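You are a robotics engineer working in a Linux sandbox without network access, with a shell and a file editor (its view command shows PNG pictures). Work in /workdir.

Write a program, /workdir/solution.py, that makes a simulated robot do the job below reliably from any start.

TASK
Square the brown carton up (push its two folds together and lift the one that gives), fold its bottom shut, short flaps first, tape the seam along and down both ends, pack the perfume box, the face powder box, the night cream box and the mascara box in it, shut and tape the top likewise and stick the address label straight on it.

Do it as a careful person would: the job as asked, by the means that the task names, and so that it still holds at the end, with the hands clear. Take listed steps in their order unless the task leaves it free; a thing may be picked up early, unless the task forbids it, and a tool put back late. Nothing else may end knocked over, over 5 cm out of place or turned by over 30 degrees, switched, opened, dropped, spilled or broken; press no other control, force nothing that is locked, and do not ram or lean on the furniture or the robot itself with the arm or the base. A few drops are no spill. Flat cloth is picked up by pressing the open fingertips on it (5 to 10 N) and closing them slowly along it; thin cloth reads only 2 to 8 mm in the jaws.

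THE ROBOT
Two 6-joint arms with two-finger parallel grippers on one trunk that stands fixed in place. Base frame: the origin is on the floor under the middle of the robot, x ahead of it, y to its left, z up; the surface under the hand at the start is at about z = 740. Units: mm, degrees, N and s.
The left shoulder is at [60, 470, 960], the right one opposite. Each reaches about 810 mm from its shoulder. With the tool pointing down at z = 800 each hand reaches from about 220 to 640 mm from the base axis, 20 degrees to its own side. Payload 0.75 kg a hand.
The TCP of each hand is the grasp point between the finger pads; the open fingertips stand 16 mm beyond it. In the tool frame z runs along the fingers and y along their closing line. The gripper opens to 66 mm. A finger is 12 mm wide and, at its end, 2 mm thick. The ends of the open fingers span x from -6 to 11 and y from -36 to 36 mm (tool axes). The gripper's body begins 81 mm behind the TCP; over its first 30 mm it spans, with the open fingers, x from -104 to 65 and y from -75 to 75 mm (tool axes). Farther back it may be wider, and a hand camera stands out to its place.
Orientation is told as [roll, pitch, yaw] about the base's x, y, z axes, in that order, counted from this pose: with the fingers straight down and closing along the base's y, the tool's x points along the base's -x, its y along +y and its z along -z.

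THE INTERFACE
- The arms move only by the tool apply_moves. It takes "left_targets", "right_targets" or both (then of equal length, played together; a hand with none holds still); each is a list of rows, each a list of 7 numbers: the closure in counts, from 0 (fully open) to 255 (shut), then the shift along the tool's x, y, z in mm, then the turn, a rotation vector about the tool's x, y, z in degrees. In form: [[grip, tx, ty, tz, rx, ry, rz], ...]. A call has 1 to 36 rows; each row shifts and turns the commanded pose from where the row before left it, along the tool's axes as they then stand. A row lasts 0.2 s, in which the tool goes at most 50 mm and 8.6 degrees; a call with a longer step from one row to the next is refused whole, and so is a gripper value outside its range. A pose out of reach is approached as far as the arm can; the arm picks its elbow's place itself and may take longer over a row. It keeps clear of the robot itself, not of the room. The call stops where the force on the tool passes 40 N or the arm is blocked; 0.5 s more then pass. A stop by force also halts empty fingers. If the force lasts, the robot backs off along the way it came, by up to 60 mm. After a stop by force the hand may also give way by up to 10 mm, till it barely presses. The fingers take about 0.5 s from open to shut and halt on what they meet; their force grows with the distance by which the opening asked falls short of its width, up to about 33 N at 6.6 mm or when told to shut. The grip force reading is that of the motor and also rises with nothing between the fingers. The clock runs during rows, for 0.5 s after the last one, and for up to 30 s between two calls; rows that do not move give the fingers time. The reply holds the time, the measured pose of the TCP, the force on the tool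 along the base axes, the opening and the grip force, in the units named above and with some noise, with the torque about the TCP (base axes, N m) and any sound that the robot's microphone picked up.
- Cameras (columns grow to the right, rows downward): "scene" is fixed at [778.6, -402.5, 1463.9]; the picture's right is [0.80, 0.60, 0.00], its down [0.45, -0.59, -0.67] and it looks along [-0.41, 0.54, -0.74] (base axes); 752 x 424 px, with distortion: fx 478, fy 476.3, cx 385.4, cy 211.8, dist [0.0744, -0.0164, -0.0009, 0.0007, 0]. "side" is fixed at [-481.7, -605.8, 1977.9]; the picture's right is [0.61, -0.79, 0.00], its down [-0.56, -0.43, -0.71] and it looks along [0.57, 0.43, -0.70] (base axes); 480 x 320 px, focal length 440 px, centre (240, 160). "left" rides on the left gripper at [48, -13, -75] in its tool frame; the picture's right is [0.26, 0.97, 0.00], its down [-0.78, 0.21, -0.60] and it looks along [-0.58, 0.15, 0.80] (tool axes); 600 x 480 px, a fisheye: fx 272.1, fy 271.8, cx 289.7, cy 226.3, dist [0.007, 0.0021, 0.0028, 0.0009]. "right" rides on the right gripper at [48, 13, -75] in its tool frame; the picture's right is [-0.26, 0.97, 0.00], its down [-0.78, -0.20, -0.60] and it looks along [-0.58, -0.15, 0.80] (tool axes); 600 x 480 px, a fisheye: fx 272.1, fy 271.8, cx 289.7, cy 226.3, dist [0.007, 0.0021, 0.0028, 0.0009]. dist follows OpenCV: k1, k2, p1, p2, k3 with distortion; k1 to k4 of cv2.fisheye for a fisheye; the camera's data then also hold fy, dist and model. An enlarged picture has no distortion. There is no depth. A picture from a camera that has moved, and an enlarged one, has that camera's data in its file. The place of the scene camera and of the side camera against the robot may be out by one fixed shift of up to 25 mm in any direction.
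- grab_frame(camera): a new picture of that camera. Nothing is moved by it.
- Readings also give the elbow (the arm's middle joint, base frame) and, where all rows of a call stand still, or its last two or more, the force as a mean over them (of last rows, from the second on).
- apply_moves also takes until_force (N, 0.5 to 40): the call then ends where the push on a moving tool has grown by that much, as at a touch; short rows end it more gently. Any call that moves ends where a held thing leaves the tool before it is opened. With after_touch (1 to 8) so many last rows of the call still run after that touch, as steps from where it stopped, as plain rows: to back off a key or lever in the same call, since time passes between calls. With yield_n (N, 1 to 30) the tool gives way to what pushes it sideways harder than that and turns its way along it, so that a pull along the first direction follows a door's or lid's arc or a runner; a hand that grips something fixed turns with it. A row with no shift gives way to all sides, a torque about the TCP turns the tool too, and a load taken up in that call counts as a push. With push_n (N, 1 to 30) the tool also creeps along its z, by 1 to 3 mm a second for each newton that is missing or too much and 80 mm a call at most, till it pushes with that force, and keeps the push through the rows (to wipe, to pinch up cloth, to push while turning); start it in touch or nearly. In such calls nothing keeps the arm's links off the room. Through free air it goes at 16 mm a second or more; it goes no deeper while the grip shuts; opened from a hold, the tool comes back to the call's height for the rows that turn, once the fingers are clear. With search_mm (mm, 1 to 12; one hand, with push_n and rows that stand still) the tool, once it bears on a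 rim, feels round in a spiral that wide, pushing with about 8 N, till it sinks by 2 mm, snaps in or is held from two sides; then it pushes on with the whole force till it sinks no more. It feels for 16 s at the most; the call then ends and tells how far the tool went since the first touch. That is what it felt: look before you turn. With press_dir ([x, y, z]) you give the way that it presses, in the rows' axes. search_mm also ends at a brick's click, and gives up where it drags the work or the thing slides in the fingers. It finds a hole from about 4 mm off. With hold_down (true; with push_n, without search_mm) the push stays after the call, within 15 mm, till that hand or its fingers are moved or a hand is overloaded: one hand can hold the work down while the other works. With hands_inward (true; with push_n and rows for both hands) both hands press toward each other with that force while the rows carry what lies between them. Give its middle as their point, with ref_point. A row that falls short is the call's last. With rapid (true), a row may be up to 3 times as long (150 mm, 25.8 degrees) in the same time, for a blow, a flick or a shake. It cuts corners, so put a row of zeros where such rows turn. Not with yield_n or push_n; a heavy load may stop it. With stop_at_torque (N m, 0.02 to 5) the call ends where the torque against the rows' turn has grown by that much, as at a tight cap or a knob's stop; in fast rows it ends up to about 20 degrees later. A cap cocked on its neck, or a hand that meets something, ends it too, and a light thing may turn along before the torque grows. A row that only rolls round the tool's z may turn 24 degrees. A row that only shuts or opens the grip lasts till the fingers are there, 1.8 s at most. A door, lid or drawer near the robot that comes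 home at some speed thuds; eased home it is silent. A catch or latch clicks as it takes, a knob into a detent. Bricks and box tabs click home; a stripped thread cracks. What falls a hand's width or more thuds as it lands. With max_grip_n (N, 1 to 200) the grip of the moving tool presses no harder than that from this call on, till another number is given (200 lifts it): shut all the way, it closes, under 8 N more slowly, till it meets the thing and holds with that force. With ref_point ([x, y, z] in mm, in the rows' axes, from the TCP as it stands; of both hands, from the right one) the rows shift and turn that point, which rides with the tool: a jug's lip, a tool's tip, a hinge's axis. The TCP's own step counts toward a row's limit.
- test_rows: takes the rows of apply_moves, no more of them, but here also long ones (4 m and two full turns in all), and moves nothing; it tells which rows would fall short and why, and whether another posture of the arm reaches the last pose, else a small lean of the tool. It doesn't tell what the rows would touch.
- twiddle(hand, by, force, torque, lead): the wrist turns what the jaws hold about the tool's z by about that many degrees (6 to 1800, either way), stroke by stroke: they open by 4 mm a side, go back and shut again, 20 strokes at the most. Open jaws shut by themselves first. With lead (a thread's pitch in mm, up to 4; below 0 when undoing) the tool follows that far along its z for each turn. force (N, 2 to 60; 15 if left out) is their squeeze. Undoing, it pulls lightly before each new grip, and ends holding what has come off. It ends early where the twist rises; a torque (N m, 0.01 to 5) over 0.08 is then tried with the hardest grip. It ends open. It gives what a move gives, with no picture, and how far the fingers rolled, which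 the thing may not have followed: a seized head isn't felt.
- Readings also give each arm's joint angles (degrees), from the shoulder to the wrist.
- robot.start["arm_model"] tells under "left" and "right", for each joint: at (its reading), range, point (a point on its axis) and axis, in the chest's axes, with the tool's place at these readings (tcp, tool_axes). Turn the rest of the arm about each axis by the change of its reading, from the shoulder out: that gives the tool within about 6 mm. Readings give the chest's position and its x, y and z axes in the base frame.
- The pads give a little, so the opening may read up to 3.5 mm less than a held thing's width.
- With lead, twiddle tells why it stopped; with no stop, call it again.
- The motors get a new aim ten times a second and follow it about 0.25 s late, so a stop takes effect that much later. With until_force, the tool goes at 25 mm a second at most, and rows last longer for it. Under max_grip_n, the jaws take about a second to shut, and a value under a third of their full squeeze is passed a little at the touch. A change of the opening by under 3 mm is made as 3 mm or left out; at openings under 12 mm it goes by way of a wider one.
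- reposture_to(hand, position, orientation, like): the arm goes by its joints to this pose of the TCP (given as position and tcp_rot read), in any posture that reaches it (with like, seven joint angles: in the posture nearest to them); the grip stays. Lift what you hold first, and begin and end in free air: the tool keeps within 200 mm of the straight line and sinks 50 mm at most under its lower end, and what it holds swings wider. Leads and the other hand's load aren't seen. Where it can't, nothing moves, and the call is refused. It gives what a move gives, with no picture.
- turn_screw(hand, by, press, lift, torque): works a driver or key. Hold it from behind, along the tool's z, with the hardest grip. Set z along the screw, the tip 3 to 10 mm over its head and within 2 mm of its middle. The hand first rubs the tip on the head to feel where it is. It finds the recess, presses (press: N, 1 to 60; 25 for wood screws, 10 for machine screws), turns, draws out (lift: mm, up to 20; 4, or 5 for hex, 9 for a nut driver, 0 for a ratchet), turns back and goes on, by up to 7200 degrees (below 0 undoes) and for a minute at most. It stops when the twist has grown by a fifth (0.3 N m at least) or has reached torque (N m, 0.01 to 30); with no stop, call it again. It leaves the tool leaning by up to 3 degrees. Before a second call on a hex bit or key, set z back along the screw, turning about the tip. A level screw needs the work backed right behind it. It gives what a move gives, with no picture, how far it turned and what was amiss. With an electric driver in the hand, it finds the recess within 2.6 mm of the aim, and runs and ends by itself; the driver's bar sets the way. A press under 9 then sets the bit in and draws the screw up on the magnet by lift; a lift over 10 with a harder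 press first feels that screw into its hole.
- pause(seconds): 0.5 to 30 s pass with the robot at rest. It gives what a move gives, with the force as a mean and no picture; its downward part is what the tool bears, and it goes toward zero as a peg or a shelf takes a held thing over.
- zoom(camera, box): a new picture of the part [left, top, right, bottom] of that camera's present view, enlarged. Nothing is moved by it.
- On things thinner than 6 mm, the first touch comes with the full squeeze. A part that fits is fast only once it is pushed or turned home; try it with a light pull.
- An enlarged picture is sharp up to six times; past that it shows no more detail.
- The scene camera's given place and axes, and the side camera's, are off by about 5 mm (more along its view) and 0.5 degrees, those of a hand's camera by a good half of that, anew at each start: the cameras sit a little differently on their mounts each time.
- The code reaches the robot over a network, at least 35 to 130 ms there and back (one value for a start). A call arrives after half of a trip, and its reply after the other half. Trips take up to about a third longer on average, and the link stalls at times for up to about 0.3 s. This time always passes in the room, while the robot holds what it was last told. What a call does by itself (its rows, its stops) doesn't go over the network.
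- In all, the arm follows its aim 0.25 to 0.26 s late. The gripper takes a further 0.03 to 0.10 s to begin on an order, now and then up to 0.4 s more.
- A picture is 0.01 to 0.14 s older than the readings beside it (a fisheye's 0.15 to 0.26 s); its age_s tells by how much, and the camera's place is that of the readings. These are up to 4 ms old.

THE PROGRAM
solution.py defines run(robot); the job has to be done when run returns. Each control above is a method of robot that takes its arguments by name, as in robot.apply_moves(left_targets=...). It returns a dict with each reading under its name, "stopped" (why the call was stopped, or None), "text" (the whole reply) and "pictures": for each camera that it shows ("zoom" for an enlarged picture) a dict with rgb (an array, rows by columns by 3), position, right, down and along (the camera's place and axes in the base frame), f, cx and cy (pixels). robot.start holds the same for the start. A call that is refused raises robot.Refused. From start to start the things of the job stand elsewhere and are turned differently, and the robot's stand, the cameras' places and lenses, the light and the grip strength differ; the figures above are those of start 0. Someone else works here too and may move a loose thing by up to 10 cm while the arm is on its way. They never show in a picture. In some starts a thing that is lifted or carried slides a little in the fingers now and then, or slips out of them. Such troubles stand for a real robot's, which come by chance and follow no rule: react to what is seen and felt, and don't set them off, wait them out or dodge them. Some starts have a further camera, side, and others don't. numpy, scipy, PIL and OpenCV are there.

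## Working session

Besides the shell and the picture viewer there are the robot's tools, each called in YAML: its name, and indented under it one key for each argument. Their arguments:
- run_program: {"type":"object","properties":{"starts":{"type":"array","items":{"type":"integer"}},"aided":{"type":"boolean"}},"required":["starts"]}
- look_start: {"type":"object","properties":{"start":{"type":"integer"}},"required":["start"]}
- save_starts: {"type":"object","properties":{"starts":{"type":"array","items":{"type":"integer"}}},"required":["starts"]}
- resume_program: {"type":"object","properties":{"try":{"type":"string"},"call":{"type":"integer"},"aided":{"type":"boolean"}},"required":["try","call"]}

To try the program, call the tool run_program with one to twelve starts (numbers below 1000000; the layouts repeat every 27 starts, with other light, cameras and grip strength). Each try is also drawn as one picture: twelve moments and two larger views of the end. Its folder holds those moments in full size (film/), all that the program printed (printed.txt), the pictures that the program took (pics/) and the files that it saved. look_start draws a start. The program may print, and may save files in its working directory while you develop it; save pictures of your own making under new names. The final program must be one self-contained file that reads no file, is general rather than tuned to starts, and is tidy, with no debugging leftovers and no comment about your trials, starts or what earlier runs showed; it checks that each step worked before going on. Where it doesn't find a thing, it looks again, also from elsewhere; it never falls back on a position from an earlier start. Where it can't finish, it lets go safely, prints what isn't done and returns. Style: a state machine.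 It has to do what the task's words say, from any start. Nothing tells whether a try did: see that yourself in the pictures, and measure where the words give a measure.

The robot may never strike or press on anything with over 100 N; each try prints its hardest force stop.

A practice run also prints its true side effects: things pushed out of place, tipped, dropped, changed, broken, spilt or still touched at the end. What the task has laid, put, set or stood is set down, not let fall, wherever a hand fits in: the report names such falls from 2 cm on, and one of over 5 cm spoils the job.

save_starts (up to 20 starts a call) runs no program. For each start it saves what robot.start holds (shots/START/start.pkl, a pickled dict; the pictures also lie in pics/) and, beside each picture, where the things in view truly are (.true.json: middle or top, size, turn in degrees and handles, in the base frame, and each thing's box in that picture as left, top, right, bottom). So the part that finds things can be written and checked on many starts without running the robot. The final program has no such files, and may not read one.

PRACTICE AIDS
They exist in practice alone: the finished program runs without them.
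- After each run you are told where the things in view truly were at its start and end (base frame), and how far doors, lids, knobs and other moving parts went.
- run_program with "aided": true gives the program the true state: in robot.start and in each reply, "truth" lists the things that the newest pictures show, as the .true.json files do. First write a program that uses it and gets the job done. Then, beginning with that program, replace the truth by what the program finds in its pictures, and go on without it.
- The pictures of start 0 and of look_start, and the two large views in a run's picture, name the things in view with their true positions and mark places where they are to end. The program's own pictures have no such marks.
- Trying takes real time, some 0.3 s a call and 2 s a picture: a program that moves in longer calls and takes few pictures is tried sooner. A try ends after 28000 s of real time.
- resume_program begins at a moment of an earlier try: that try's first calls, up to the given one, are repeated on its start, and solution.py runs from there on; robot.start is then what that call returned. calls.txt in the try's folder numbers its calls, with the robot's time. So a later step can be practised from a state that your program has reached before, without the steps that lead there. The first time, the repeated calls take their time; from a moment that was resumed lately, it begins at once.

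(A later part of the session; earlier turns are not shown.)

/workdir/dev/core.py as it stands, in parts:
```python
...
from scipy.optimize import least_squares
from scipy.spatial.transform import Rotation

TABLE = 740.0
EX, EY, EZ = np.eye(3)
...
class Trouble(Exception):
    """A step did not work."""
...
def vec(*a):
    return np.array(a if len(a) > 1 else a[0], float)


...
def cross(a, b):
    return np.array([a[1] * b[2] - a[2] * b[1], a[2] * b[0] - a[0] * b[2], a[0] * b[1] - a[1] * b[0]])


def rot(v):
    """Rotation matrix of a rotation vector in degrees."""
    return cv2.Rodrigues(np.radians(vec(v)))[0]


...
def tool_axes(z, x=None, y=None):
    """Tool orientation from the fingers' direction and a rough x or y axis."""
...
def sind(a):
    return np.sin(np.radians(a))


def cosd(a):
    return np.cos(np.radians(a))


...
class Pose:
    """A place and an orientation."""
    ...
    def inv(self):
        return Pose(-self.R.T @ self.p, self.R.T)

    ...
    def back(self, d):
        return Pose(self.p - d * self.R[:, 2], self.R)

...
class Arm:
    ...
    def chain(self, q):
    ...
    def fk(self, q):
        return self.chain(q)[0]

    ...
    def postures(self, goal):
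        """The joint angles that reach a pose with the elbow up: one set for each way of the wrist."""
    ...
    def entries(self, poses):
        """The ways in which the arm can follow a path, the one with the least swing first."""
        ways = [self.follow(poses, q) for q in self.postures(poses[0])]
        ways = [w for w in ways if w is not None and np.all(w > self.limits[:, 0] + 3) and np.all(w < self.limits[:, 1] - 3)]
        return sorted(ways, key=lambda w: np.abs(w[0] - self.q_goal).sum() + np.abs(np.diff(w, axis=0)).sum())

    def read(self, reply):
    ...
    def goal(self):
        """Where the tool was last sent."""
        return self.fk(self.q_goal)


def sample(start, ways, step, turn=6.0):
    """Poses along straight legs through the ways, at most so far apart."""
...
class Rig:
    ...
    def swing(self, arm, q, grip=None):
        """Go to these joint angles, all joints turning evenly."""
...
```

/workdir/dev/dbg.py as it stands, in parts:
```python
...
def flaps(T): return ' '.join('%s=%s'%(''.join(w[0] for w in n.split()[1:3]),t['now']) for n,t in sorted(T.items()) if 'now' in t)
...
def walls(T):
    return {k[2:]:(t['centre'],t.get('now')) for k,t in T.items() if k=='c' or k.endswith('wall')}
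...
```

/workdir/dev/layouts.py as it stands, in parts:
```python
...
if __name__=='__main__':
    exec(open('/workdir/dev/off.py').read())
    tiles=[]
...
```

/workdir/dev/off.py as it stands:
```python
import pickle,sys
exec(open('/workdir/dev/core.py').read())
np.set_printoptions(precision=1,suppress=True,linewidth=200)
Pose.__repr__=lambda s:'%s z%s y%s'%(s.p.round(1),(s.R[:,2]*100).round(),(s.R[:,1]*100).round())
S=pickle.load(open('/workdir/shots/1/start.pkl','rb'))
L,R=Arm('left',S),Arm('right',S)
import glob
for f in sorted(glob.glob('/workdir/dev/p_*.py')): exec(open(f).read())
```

View /workdir/v/a.png

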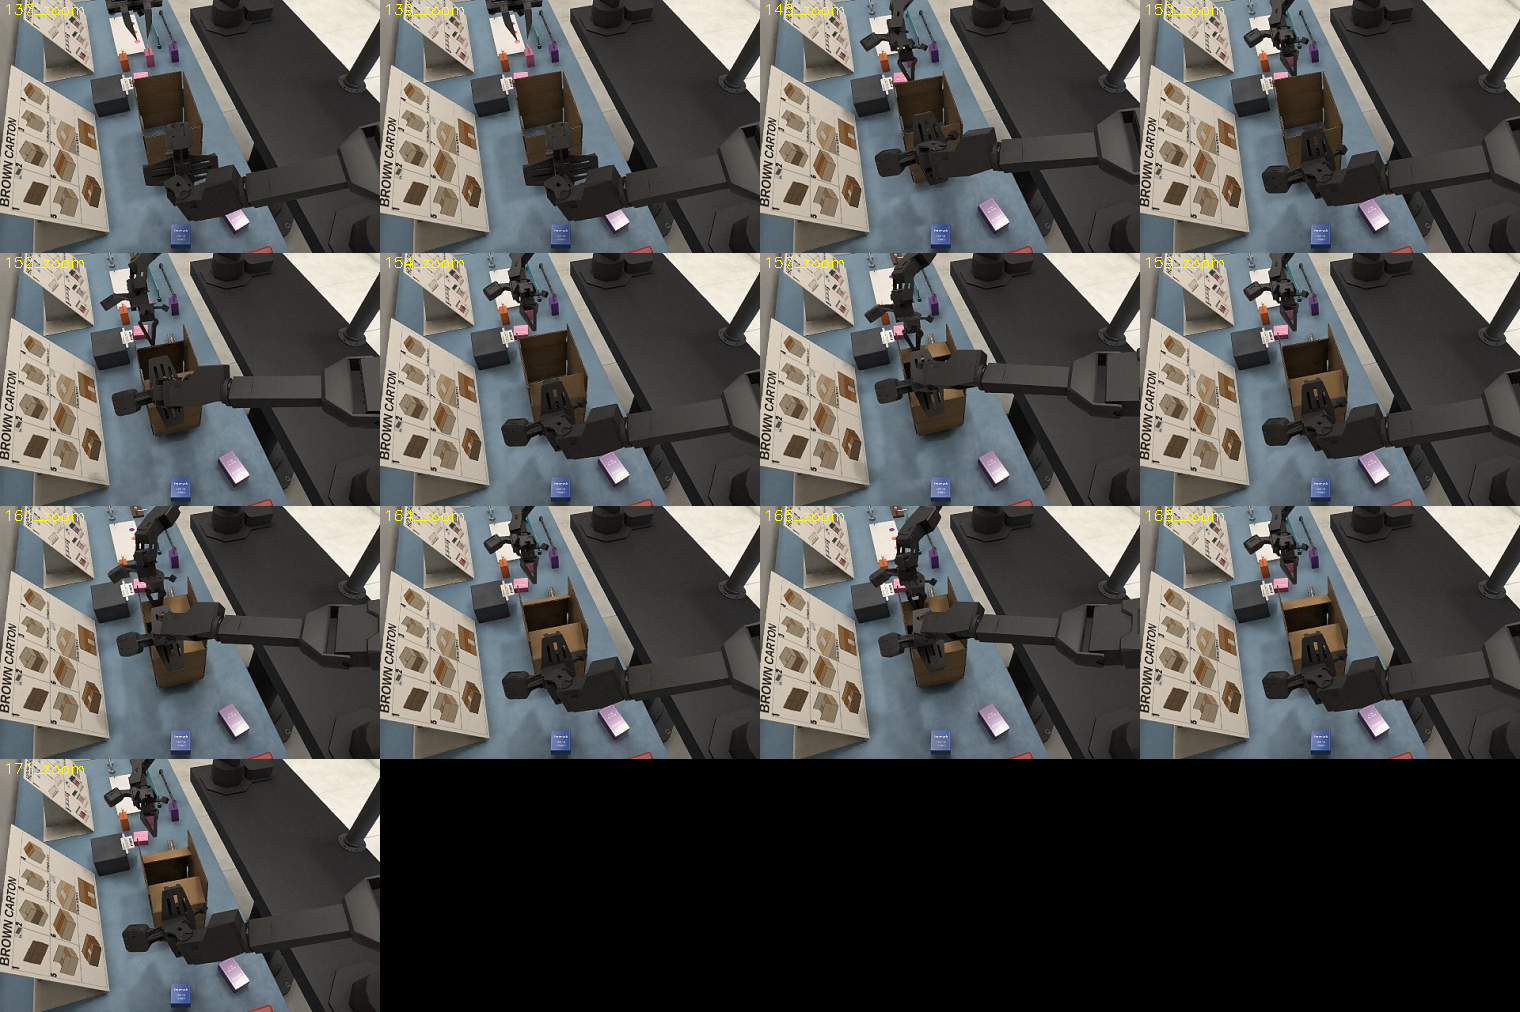

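```bash
cd /workdir
cat > dev/p_2room.py <<'E'


# ---------------------------------------------------------------- keeping clear

def shell(x0, x1, y0, y1, z0, z1, pitch=22.0):
    """Points all over the faces of a block, as balls of no size."""
    axes = [np.linspace(a, b, int(np.ceil((b - a) / pitch)) + 1) for a, b in ((x0, x1), (y0, y1), (z0, z1))]
    grid = np.stack(np.meshgrid(*axes, indexing="ij"), -1).reshape(-1, 3)
    grid = grid[((grid == grid.min(0)) | (grid == grid.max(0))).any(1)]
    return np.c_[grid, np.zeros(len(grid))]


PALM = np.vstack([shell(-24, 28, -75, 75, -111, -77), shell(20, 68, -28, 28, -98, -72),
                  shell(-104, -44, -22, 22, -152, -105), shell(-44, -20, -22, 22, -105, -85),
                  [[0, 0, -135, 32], [0, 0, -165, 32], [0, 0, -200, 38]]])


def fingers(width):
    """Balls along the edges of both fingers at this opening."""
    balls = []
    for t in np.linspace(0, 1, 5):
        for x in (-1 - 24 * t, 10 + 20 * t):
            for y in (width / 2, width / 2 + 2 + 26 * t):
                balls += [[x, y, 16 - 76 * t, 0], [x, -y, 16 - 76 * t, 0]]
    return vec(balls)


class Block:
    """A box in the room: its middle pose and its size."""

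    def __init__(self, pose, size):
        self.pose, self.size = pose, vec(size)

    @classmethod
    def standing(cls, xy, yaw, size):
        return cls(Pose((xy[0], xy[1], TABLE + size[2] / 2), rot(yaw * EZ)), size)

    def distance(self, points):
        d = np.abs((points - self.pose.p) @ self.pose.R) - self.size / 2
        return np.linalg.norm(np.maximum(d, 0), axis=-1) + np.minimum(d.max(-1), 0)


class Room:
    """What the arms have to keep clear of, and ways round it."""

    def __init__(self, rig):
        self.rig = rig
        self.blocks = {"table": Block(Pose((700, 0, TABLE - 50)), (1000, 3000, 100)),
                       "deck": Block(Pose((-122, 0, 738)), (600, 3000, 200))}
        self.carried = {arm: np.zeros((0, 4)) for arm in rig.arms}
        self.random = np.random.default_rng(0)

    def body(self, arm, q, width=None):
        """The arm, its hand and what it carries, as balls (x, y, z, radius)."""
        pose, joints, _ = arm.chain(q)
        width = (66 if arm.grip < 200 else arm.width) if width is None else width
        hand = np.vstack([PALM, fingers(width), self.carried[arm]])
        t = np.linspace(0, 1, 8)[:, None]
        links = np.vstack([joints[1] + (joints[2] - joints[1]) * t[4:], joints[2] + (joints[4] - joints[2]) * t])
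        return np.vstack([np.c_[pose @ hand[:, :3], hand[:, 3]], np.c_[links, np.full(len(links), 36.0)]])

    def gaps(self, arm, q, width=None, other=None, but=()):
        """The distance from the arm at these joint angles to each thing, and to the balls of the other arm."""
        balls = self.body(arm, q, width)
        gaps = {name: (block.distance(balls[:, :3]) - balls[:, 3]).min()
                for name, block in self.blocks.items() if name not in but}
        if other is not None:
            gaps["other arm"] = (cdist(balls[:, :3], other[:, :3]) - balls[:, 3:] - other[:, 3]).min() - 8
        return gaps

    def partner(self, arm):
        other = self.rig.right if arm is self.rig.left else self.rig.left
        return self.body(other, other.q_goal)

    def clearance(self, arm, qs, width=None, other=None, but=()):
        return min(min(self.gaps(arm, q, width, other, but).values()) for q in qs)

    def route(self, arm, goal, width=None, margin=30.0):
        """Joint angles to pass on a free way to the goal."""
        other, start = self.partner(arm), arm.q_goal
        ends = [self.gaps(arm, q, width, other) for q in (start, goal)]

        def free(q):
            away = [np.abs(q - end).max() for end in (start, goal)]
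            return all(gap >= min(margin, *(e[name] - 4 + 0.4 * a for e, a in zip(ends, away)))
                       for name, gap in self.gaps(arm, q, width, other).items())

        def joined(a, b):
            n = int(np.abs((b - a) * (1, 1, 1, 0.5, 0.5, 0.3)).sum() / 2.5) + 2
            return all(free(a + t * (b - a)) for t in self.random.permutation(np.linspace(0, 1, n)))

        if joined(start, goal):
            return [goal]
        trees = [[start]], [[goal]]
        for attempt in range(600):
            spread = vec(20, 25, 25, 30, 30, 30) * min(1.5, 0.3 + attempt / 60)
            q = start + self.random.random() * (goal - start) + spread * self.random.normal(size=6)
            q = np.clip(q, arm.limits[:, 0] + 8, arm.limits[:, 1] - 8)
            tcp = arm.fk(q).p
            if not (150 < tcp[0] < 680 and tcp[2] < 1300 and abs(q[0]) < 85 and free(q)):
                continue
            links = []
            for tree in trees:
                near = sorted(tree, key=lambda way: np.abs(way[-1] - q).sum())[:3]
                links.append(next((way for way in near if joined(way[-1], q)), None))
            if links[0] and links[1]:
                return links[0][1:] + [q] + links[1][::-1]
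            for tree, way in zip(trees, links):
                if way:
                    tree.append(way + [q])
        raise Trouble("no free way for the %s arm" % arm.name)

    def travel(self, arm, q, grip=None):
        """Take the arm to these joint angles without touching anything."""
        for stop in self.route(arm, q, None if grip is None else 66):
            if self.rig.swing(arm, stop, grip):
                raise Trouble("the %s arm met something on its way" % arm.name)

    def choose(self, arm, paths, width=None, but=(), other=None, enough=15.0):
        """Of several paths, the best that the arm can follow: (path, joint angles along it, clearance)."""
        best = None
        for rank, path in enumerate(paths):
            if not all(arm.postures(pose) for pose in path[::3] + path[-1:]):
                continue
            for qs in arm.entries(path):
                gap = self.clearance(arm, qs, width, other, but)
                score = min(gap, enough) - 0.3 * rank - 0.004 * np.abs(qs[0] - arm.q_goal).sum()
                if best is None or score > best[0]:
                    best = score, path, qs, gap
            if best and best[0] > enough - 0.3 * rank - 0.5:
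                break
        if best is None:
            raise Trouble("the %s arm does not reach %s" % (arm.name, paths[0][-1].p.round()))
        return best[1:]
E
python3 - <<'E'
s=open('/workdir/dev/core.py').read()
s=s.replace("from scipy.spatial.transform","from scipy.spatial.distance import cdist\nfrom scipy.spatial.transform")
open('/workdir/dev/core.py','w').write(s)
E
cat > dev/study1.py <<'E'
exec(open('/workdir/dev/off.py').read())
class FakeRig: pass
g=FakeRig(); g.left,g.right,g.arms=L,R,(L,R); room=Room(g)
TIP=vec(4.5,0,16)
HOLD=Pose((232.3,-34.7,0)).inv()@Pose((49,0,-7.5),tool_axes((sind(20),0,-cosd(20)),x=(-1,0,0)))
def gunp(p,a,m=EX,n=EZ):
    gx=-(cosd(a)*m+sind(a)*n); gy=-sind(a)*m+cosd(a)*n; return Pose(p,np.stack([gx,gy,cross(gx,gy)],1))
def reach(a,P):
    return np.linalg.norm(P.back(200).p-a.points[1])
def rep(tag,a,path):
    e=a.entries(path); print('  ',tag,a.name[0],'reach',int(max(reach(a,p) for p in path)),[(w[0].round().astype(int).tolist(),w[-1].round().astype(int).tolist()) for w in e[:1]] if e else 'NO')
for X,Y,m in ((430,40,25),(455,40,25),(455,40,40),(400,40,10)):
    print(X,Y,m); S=Pose((X,Y,TABLE),rot(m*EZ))
    for top in (166,99.5):
        w=[gunp((-116,0,top-55),68),gunp((-116,0,top),68),gunp((-104,0,top+12),75),gunp((60,0,top+12),70),gunp((104,0,top+12),50),gunp((116,0,top-55),45),gunp((116,0,top-55),60)]
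        w=[S@p@HOLD for p in w]; rep('gun',L,[w[0]]+sample(w[0],w[1:],20,5))
        for h,pit in ((60,50),(45,45)):
            P=S@Pose((60,0,top),tool_axes((cosd(h)*cosd(pit),sind(h)*cosd(pit),-sind(pit)),x=-EZ))@Pose(-TIP); rep('hold1 %d'%h,R,[P])
        P=S@Pose((-20,-58,top),tool_axes((0,sind(40),-cosd(40)),x=-EZ))@Pose(-TIP); rep('hold2',R,[P])
    for a in (L,R):
        w=[S@Pose((0,75*a.side,z),rot(r*EY)@tool_axes((0,-a.side*cosd(p),-sind(p)),x=-EZ if a.side else EZ))@Pose(-TIP) for z,r,p in((116,0,25),(200,0,25),(200,0,0),(200,-90,0),(200,-180,0),(200,-180,-25),(60,-180,-35))]
        rep('tongs',a,[w[0]]+sample(w[0],w[1:],20,5))
E
python3 dev/study1.py
```

```text
430 40 25
   gun l reach 566 [([50, 11, 108, 112, 23, 82], [20, 37, 68, 80, 53, 115])]
   hold1 60 r reach 586 [([44, 53, 40, 30, 58, -50], [44, 53, 40, 30, 58, -50])]
   hold1 45 r reach 552 [([47, 44, 59, 28, 37, -40], [47, 44, 59, 28, 37, -40])]
   hold2 r reach 554 [([37, 43, 59, 41, 73, -89], [37, 43, 59, 41, 73, -89])]
   gun l reach 559 [([50, 18, 112, 131, 30, 60], [20, 42, 73, 87, 52, 103])]
   hold1 60 r reach 576 [([44, 56, 47, 33, 50, -57], [44, 56, 47, 33, 50, -57])]
   hold1 45 r reach 544 [([47, 49, 63, 35, 30, -48], [47, 49, 63, 35, 30, -48])]
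   hold2 r reach 544 [([37, 48, 63, 43, 66, -95], [37, 48, 63, 43, 66, -95])]
   tongs l reach 331 [([36, 23, 128, -42, -41, 21], [37, 30, 125, -43, -34, -159])]
   tongs r reach 557 [([29, 56, 60, -111, -76, 68], [30, 59, 59, -120, -70, -111])]
455 40 25
   gun l reach 590 [([47, 14, 104, 106, 25, 87], [19, 42, 59, 76, 55, 120])]
   hold1 60 r reach 604 [([42, 64, 20, 28, 68, -47], [42, 64, 20, 28, 68, -47])]
   hold1 45 r reach 569 [([45, 49, 51, 27, 41, -39], [45, 49, 51, 27, 41, -39])]
   hold2 r reach 574 [([35, 49, 48, 40, 78, -87], [35, 49, 48, 40, 78, -87])]
   gun l reach 583 [([47, 21, 108, 125, 30, 65], [19, 47, 64, 83, 53, 109])]
   hold1 60 r reach 595 [([42, 64, 33, 31, 56, -54], [42, 64, 33, 31, 56, -54])]
   hold1 45 r reach 561 [([45, 53, 55, 33, 34, -47], [45, 53, 55, 33, 34, -47])]
   hold2 r reach 564 [([35, 53, 54, 42, 71, -93], [35, 53, 54, 42, 71, -93])]
   tongs l reach 351 [([34, 25, 123, -47, -40, 25], [35, 32, 120, -50, -33, -154])]
   tongs r reach 579 [([28, 61, 48, -113, -80, 73], [29, 65, 47, -122, -74, -106])]
455 40 40
   gun l reach 512 NO
   hold1 60 r reach 633 NO
   hold1 45 r reach 594 [([43, 58, 34, 34, 57, -53], [43, 58, 34, 34, 57, -53])]
   hold2 r reach 623 NO
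   gun l reach 500 NO
   hold1 60 r reach 624 NO
   hold1 45 r reach 586 [([43, 61, 40, 39, 49, -60], [43, 61, 40, 39, 49, -60])]
   hold2 r reach 614 NO
   tongs l reach 332 NO
   tongs r reach 649 NO
400 40 10
   gun l reach 616 NO
   hold1 60 r reach 540 [([48, 40, 65, 22, 39, -35], [48, 40, 65, 22, 39, -35])]
   hold1 45 r reach 516 [([52, 36, 74, 5, 25, -7], [52, 36, 74, 5, 25, -7])]
   hold2 r reach 488 [([42, 29, 84, 44, 52, -81], [42, 29, 84, 44, 52, -81])]
   gun l reach 610 NO
   hold1 60 r reach 530 [([48, 45, 69, 28, 31, -41], [48, 45, 69, 28, 31, -41])]
   hold1 45 r reach 507 [([52, 42, 77, 8, 16, -10], [52, 42, 77, 8, 16, -10])]
   hold2 r reach 476 [([42, 35, 87, 50, 46, -91], [42, 35, 87, 50, 46, -91])]
   tongs l reach 348 [([29, 25, 124, -69, -49, 33], [31, 31, 121, -71, -41, -148])]
   tongs r reach 465 [([32, 39, 93, -95, -57, 54], [34, 44, 91, -103, -50, -123])]
```

```bash
cd /workdir; ls; ls dev runs
```

```text
__pycache__
dev
pics
runs
shots
solution.py
start0
v
dev:
cal1.py
cal2.py
cal3.py
core.py
dbg.py
last.sh
layouts.py
lib0.py
m.py
mk.sh
off.py
ov.py
p_1cam.py
p_2room.py
study1.py

runs:
002_start0
004_start0
005_start0
006_start1
006_start12
007_start1
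008_start1
009_start1
010_start1
011_start1
012_start1
013_start1
014_start1
015_start1
016_start1
017_start1
018_start1
019_start1
020_start1
021_start1
022_start1
023_start1
024_start1
025_start1
026_start1
027_start1
028_start1
029_start1
030_start1
031_start1
032_start1
033_start1
034_start1
035_start1
036_start1
037_start1
```

```bash
cd /workdir; cat dev/core.py
```

```text
import numpy as np
import cv2
from scipy.optimize import least_squares
from scipy.spatial.distance import cdist
from scipy.spatial.transform import Rotation

TABLE = 740.0
EX, EY, EZ = np.eye(3)
TOOL_DOWN = np.diag([-1.0, 1.0, -1.0])


class Trouble(Exception):
    """A step did not work."""


# ---------------------------------------------------------------- geometry

def vec(*a):
    return np.array(a if len(a) > 1 else a[0], float)


def unit(v):
    v = vec(v)
    return v / np.linalg.norm(v)


def cross(a, b):
    return np.array([a[1] * b[2] - a[2] * b[1], a[2] * b[0] - a[0] * b[2], a[0] * b[1] - a[1] * b[0]])


def rot(v):
    """Rotation matrix of a rotation vector in degrees."""
    return cv2.Rodrigues(np.radians(vec(v)))[0]


def rotvec(R):
    return Rotation.from_matrix(R).as_rotvec(degrees=True)


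def tool_axes(z, x=None, y=None):
    """Tool orientation from the fingers' direction and a rough x or y axis."""
    z = unit(z)
    if x is None:
        x = cross(vec(y), z)
    x = unit(vec(x) - z * (vec(x) @ z))
    return np.stack([x, cross(z, x), z], 1)


def sind(a):
    return np.sin(np.radians(a))


def cosd(a):
    return np.cos(np.radians(a))


def wrap(a, period=360.0):
    return (a + period / 2) % period - period / 2


class Pose:
    """A place and an orientation."""

    def __init__(self, p=(0, 0, 0), R=None):
        self.p = vec(p)
        self.R = np.eye(3) if R is None else R

    def __matmul__(self, o):
        if isinstance(o, Pose):
            return Pose(self.p + self.R @ o.p, self.R @ o.R)
        return vec(o) @ self.R.T + self.p

    def inv(self):
        return Pose(-self.R.T @ self.p, self.R.T)

    def shifted(self, d):
        return Pose(self.p + vec(d), self.R)

    def back(self, d):
        return Pose(self.p - d * self.R[:, 2], self.R)

    def turned(self, v, about):
        Q = rot(v)
        return Pose(vec(about) + Q @ (self.p - vec(about)), Q @ self.R)

    def toward(self, o, t):
        return Pose(self.p + t * (o.p - self.p), rot(t * rotvec(o.R @ self.R.T)) @ self.R)

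    def gap(self, o):
        return np.linalg.norm(o.p - self.p), np.linalg.norm(rotvec(o.R @ self.R.T))


# ---------------------------------------------------------------- arms

class Arm:
    """One arm: kinematics, its joints' give and friction, and where it was last told to be."""

    JOINTS = [0, 1, 3, 4, 5, 6]
    GIVE = vec(0.68, 0.22, 0.2, 0.9, 0.45, 4.8)          # degrees per N m
    FRICTION = vec(0.1, 0.7, 0.39, 0.14, 0.17, 0.17)     # degrees of lag

    def __init__(self, name, start):
        m, chest = start["arm_model"][name], vec(start["chest position"])
        self.name, self.side = name, 1 if name == "left" else -1
        self.at = vec(m["at"])[self.JOINTS]
        self.limits = vec(m["range"])[self.JOINTS]
        self.points = vec(m["point"])[self.JOINTS] + chest
        self.axes = np.array([unit(m["axis"][i]) for i in self.JOINTS])
        u, _, vt = np.linalg.svd(vec(m["tool_axes"]).T)
        self.home = Pose(vec(m["tcp"]) + chest, u @ vt)
        self.offset = np.zeros(6)
        self.load = (0.0, np.zeros(3))
        self.grip = 0
        self.lag = np.zeros(6)
        self.trim = np.zeros(6)
        self.read(start)
        self.guess_aim()
        self.q_goal = self.q + self.offset

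    def chain(self, q):
        R, t, points, axes = np.eye(3), np.zeros(3), np.empty((6, 3)), np.empty((6, 3))
        turn = self.axes * np.radians(q - self.at)[:, None]
        for i in range(6):
            points[i], axes[i] = R @ self.points[i] + t, R @ self.axes[i]
            R = R @ cv2.Rodrigues(turn[i])[0]
            t = points[i] - R @ self.points[i]
        return Pose(R @ self.home.p + t, R @ self.home.R), points, axes

    def fk(self, q):
        return self.chain(q)[0]

    def ik(self, goal, q, rounds=40):
        """Joint angles for a pose, from a first guess, and by how much they miss it."""
        q = vec(q)
        for _ in range(rounds):
            pose, points, axes = self.chain(q)
            e = np.concatenate([goal.p - pose.p, 200 * np.radians(rotvec(goal.R @ pose.R.T))])
            if e @ e < 0.002:
                break
            J = np.vstack([np.cross(axes, pose.p - points).T, 200 * axes.T])
            d = np.degrees(J.T @ np.linalg.solve(J @ J.T + 30 * np.eye(6), e))
            q = np.clip(q + d * min(1, 20 / np.abs(d).max()), *self.limits.T)
        return q, np.linalg.norm(e)

    def postures(self, goal):
        """The joint angles that reach a pose with the elbow up: one set for each way of the wrist."""
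        shoulder, elbow, wrist = self.points[[1, 2, 4]]
        a, b = np.linalg.norm(elbow - shoulder), np.linalg.norm(wrist - elbow)
        w = goal.back(np.linalg.norm(self.home.p - wrist)).p - shoulder
        d = np.linalg.norm(w)
        if not 80 < d < a + b - 1:
            return []
        rise = np.degrees(np.arcsin(w[2] / d))
        upper = rise + np.degrees(np.arccos((a * a + d * d - b * b) / (2 * a * d)))
        fore = rise - np.degrees(np.arccos((b * b + d * d - a * a) / (2 * b * d)))
        heading = np.degrees(np.arctan2(w[1], w[0]))
        M = (rot(heading * EZ) @ rot(-fore * EY)).T @ goal.R @ rot(-90 * EY)
        roll, pitch, twist = np.degrees([np.arctan2(M[1, 0], -M[2, 0]), np.arccos(np.clip(M[0, 0], -1, 1)),
                                         np.arctan2(M[0, 1], M[0, 2])])
        out = []
        for sign, half in ((1, 0), (-1, 180)):
            q = vec(-self.side * heading, 78.7 - upper, 11.3 + upper - fore,
                    wrap(half - self.side * roll), sign * pitch, wrap(half - self.side * twist))
            if np.all(q > self.limits[:, 0]) and np.all(q < self.limits[:, 1]):
                out.append(q)
        return out

    def follow(self, poses, q):
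        """The joint angles along a path, beginning near q; None if the arm cannot follow it."""
        out = []
        for pose in poses:
            q_new, miss = self.ik(pose, q, 12)
            if miss > 1 or (out and np.abs(q_new - q).max() > 25):
                return None
            q = q_new
            out.append(q)
        return np.array(out)

    def entries(self, poses):
        """The ways in which the arm can follow a path, the one with the least swing first."""
        ways = [self.follow(poses, q) for q in self.postures(poses[0])]
        ways = [w for w in ways if w is not None and np.all(w > self.limits[:, 0] + 3) and np.all(w < self.limits[:, 1] - 3)]
        return sorted(ways, key=lambda w: np.abs(w[0] - self.q_goal).sum() + np.abs(np.diff(w, axis=0)).sum())

    def read(self, reply):
        n = self.name
        turn = Rotation.from_euler("xyz", reply[n + "_tcp_rot"], degrees=True).as_matrix()
        self.reading = Pose(reply[n + "_position"], turn @ TOOL_DOWN)
        self.q = self.ik(self.reading, vec(reply[n + "_joint angles"])[self.JOINTS], 3)[0]
        self.width = reply[n + "_width"]
        self.force = vec(reply.get(n + "_mean force", reply[n + "_contact_force"]))
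        self.moment = vec(reply[n + "_moment"])

    @property
    def pose(self):
        """Where the tool truly is."""
        return self.fk(self.q + self.offset)

    def sag(self, q, push=None):
        """How far the joints give under the arm's weight, its load and a push of the tool."""
        pose, P, axes = self.chain(q)
        weights = [(0.4 * P[1] + 0.6 * P[2], 0.48, 2), (0.4 * P[2] + 0.6 * P[3], 0.2, 3),
                   (0.4 * P[3] + 0.6 * P[4], 0.25, 4), (P[5], 0.07, 5), (pose.back(110).p, 0.42, 6),
                   (pose @ self.load[1], self.load[0], 6)]
        forces = [(at, -9.81 * kg * EZ, n) for at, kg, n in weights]
        if push is not None:
            forces.append((pose @ push[1], -vec(push[0]), 6))
        torque = np.zeros(6)
        for at, f, n in forces:
            torque[:n] += np.sum(axes[:n] * np.cross(at - P[:n], f), 1) / 1000
        return self.GIVE * torque

    def rows(self, poses, grips, pushes):
        """Rows that take the true tool through these poses; notes the new aim."""
        q, rows = self.q_goal, []
        for goal, grip, push in zip(poses, grips, pushes):
            q_new, miss = self.ik(goal, q) if isinstance(goal, Pose) else (goal, 0)
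            if miss > 6:
                raise Trouble("the %s arm does not reach %s" % (self.name, goal.p.round()))
            self.lag = np.clip(self.lag + (q_new - q) / 0.12, -1, 1)
            q = q_new
            self.q_aim = q - self.offset - self.sag(q, push) + self.FRICTION * self.lag + self.trim
            aim = self.fk(self.q_aim)
            step = self.aim.inv() @ aim
            shift, turn = step.p, rotvec(step.R)
            scale = min(1, 49.5 / max(np.linalg.norm(shift), 1e-6), 8.5 / max(np.linalg.norm(turn), 1e-6))
            self.aim = self.aim @ Pose(shift * scale, rot(turn * scale))
            self.grip = self.grip if grip is None else grip
            rows.append([int(self.grip)] + (np.r_[shift, turn] * scale).tolist())
        self.q_goal = q
        return rows

    def learn(self, gain=0.7):
        """After a move through free air, take what is left of the miss into the trim."""
        miss = self.q_goal - self.offset - self.q
        if np.abs(miss).max() < 2.5:
            self.trim = np.clip(self.trim + gain * miss, -1.5, 1.5)

    def guess_aim(self):
        """After a stop, work out the aim from the force that the motors report."""
        pose, P, axes = self.chain(self.q)
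        torque = np.sum(axes * (np.cross(pose.p - P, self.force) / 1000 + self.moment), 1)
        self.q_aim = self.q - self.sag(self.q) - self.GIVE * torque
        self.aim = self.fk(self.q_aim)
        self.q_goal, self.lag = self.q + self.offset, np.zeros(6)

    @property
    def goal(self):
        """Where the tool was last sent."""
        return self.fk(self.q_goal)


def sample(start, ways, step, turn=6.0):
    """Poses along straight legs through the ways, at most so far apart."""
    out = []
    for way in ways:
        mm, deg = start.gap(way)
        n = max(1, int(np.ceil(max(mm / step, deg / turn))))
        out += [start.toward(way, (i + 1) / n) for i in range(n)]
        start = way
    return out


class Rig:
    """Both arms, moved in true coordinates."""

    def __init__(self, robot):
        self.robot = robot
        self.left, self.right = Arm("left", robot.start), Arm("right", robot.start)
        self.arms = (self.left, self.right)
        self.reply = robot.start

    def note(self, reply):
        self.reply = reply
        for arm in self.arms:
            arm.read(reply)
        return reply

    def play(self, tracks, grips=None, pushes=None, free=False, **options):
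        """Play lists of poses, one pose a row, on one or both arms. Returns why it stopped, or None."""
        n = max(len(t) for t in tracks.values())

        def padded(items):
            items = items if isinstance(items, list) else [items]
            return items + items[-1:] * (n - len(items))

        rows = {arm: arm.rows(padded(track), padded((grips or {}).get(arm)), padded((pushes or {}).get(arm)))
                for arm, track in tracks.items()}
        for i in range(0, n, 36):
            targets = {arm.name + "_targets": r[i:i + 36] for arm, r in rows.items()}
            stopped = self.note(self.robot.apply_moves(**targets, **options))["stopped"]
            if stopped:
                self.note(self.robot.pause(seconds=0.6))
                for arm in tracks:
                    arm.guess_aim()
                return stopped
        if free:
            for arm in tracks:
                arm.learn()
        return None

    def move(self, arm, *ways, step=30.0, turn=6.0, grip=None, push=None, **options):
        return self.play({arm: sample(arm.goal, ways, step, turn)}, {arm: grip}, {arm: push}, **options)

    def move_both(self, left, right, step=30.0, turn=6.0, **options):
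        return self.play({self.left: sample(self.left.goal, left, step, turn),
                          self.right: sample(self.right.goal, right, step, turn)}, **options)

    def swing(self, arm, q, grip=None):
        """Go to these joint angles, all joints turning evenly."""
        n = int(np.abs(q - arm.q_goal).sum() / 3) + 2
        track, last = [], arm.goal
        for t in np.linspace(0, 1, n)[1:]:
            here = arm.q_goal + t * (q - arm.q_goal)
            mm, deg = last.gap(arm.fk(here))
            if mm > 25 or deg > 4.5 or t == 1:
                track.append(here)
                last = arm.fk(here)
        return self.play({arm: track}, {arm: grip}, free=True)

    def set_grip(self, arm, grip, **options):
        arm.grip = grip
        self.note(self.robot.apply_moves(**{arm.name + "_targets": [[int(grip), 0, 0, 0, 0, 0, 0]]}, **options))
```

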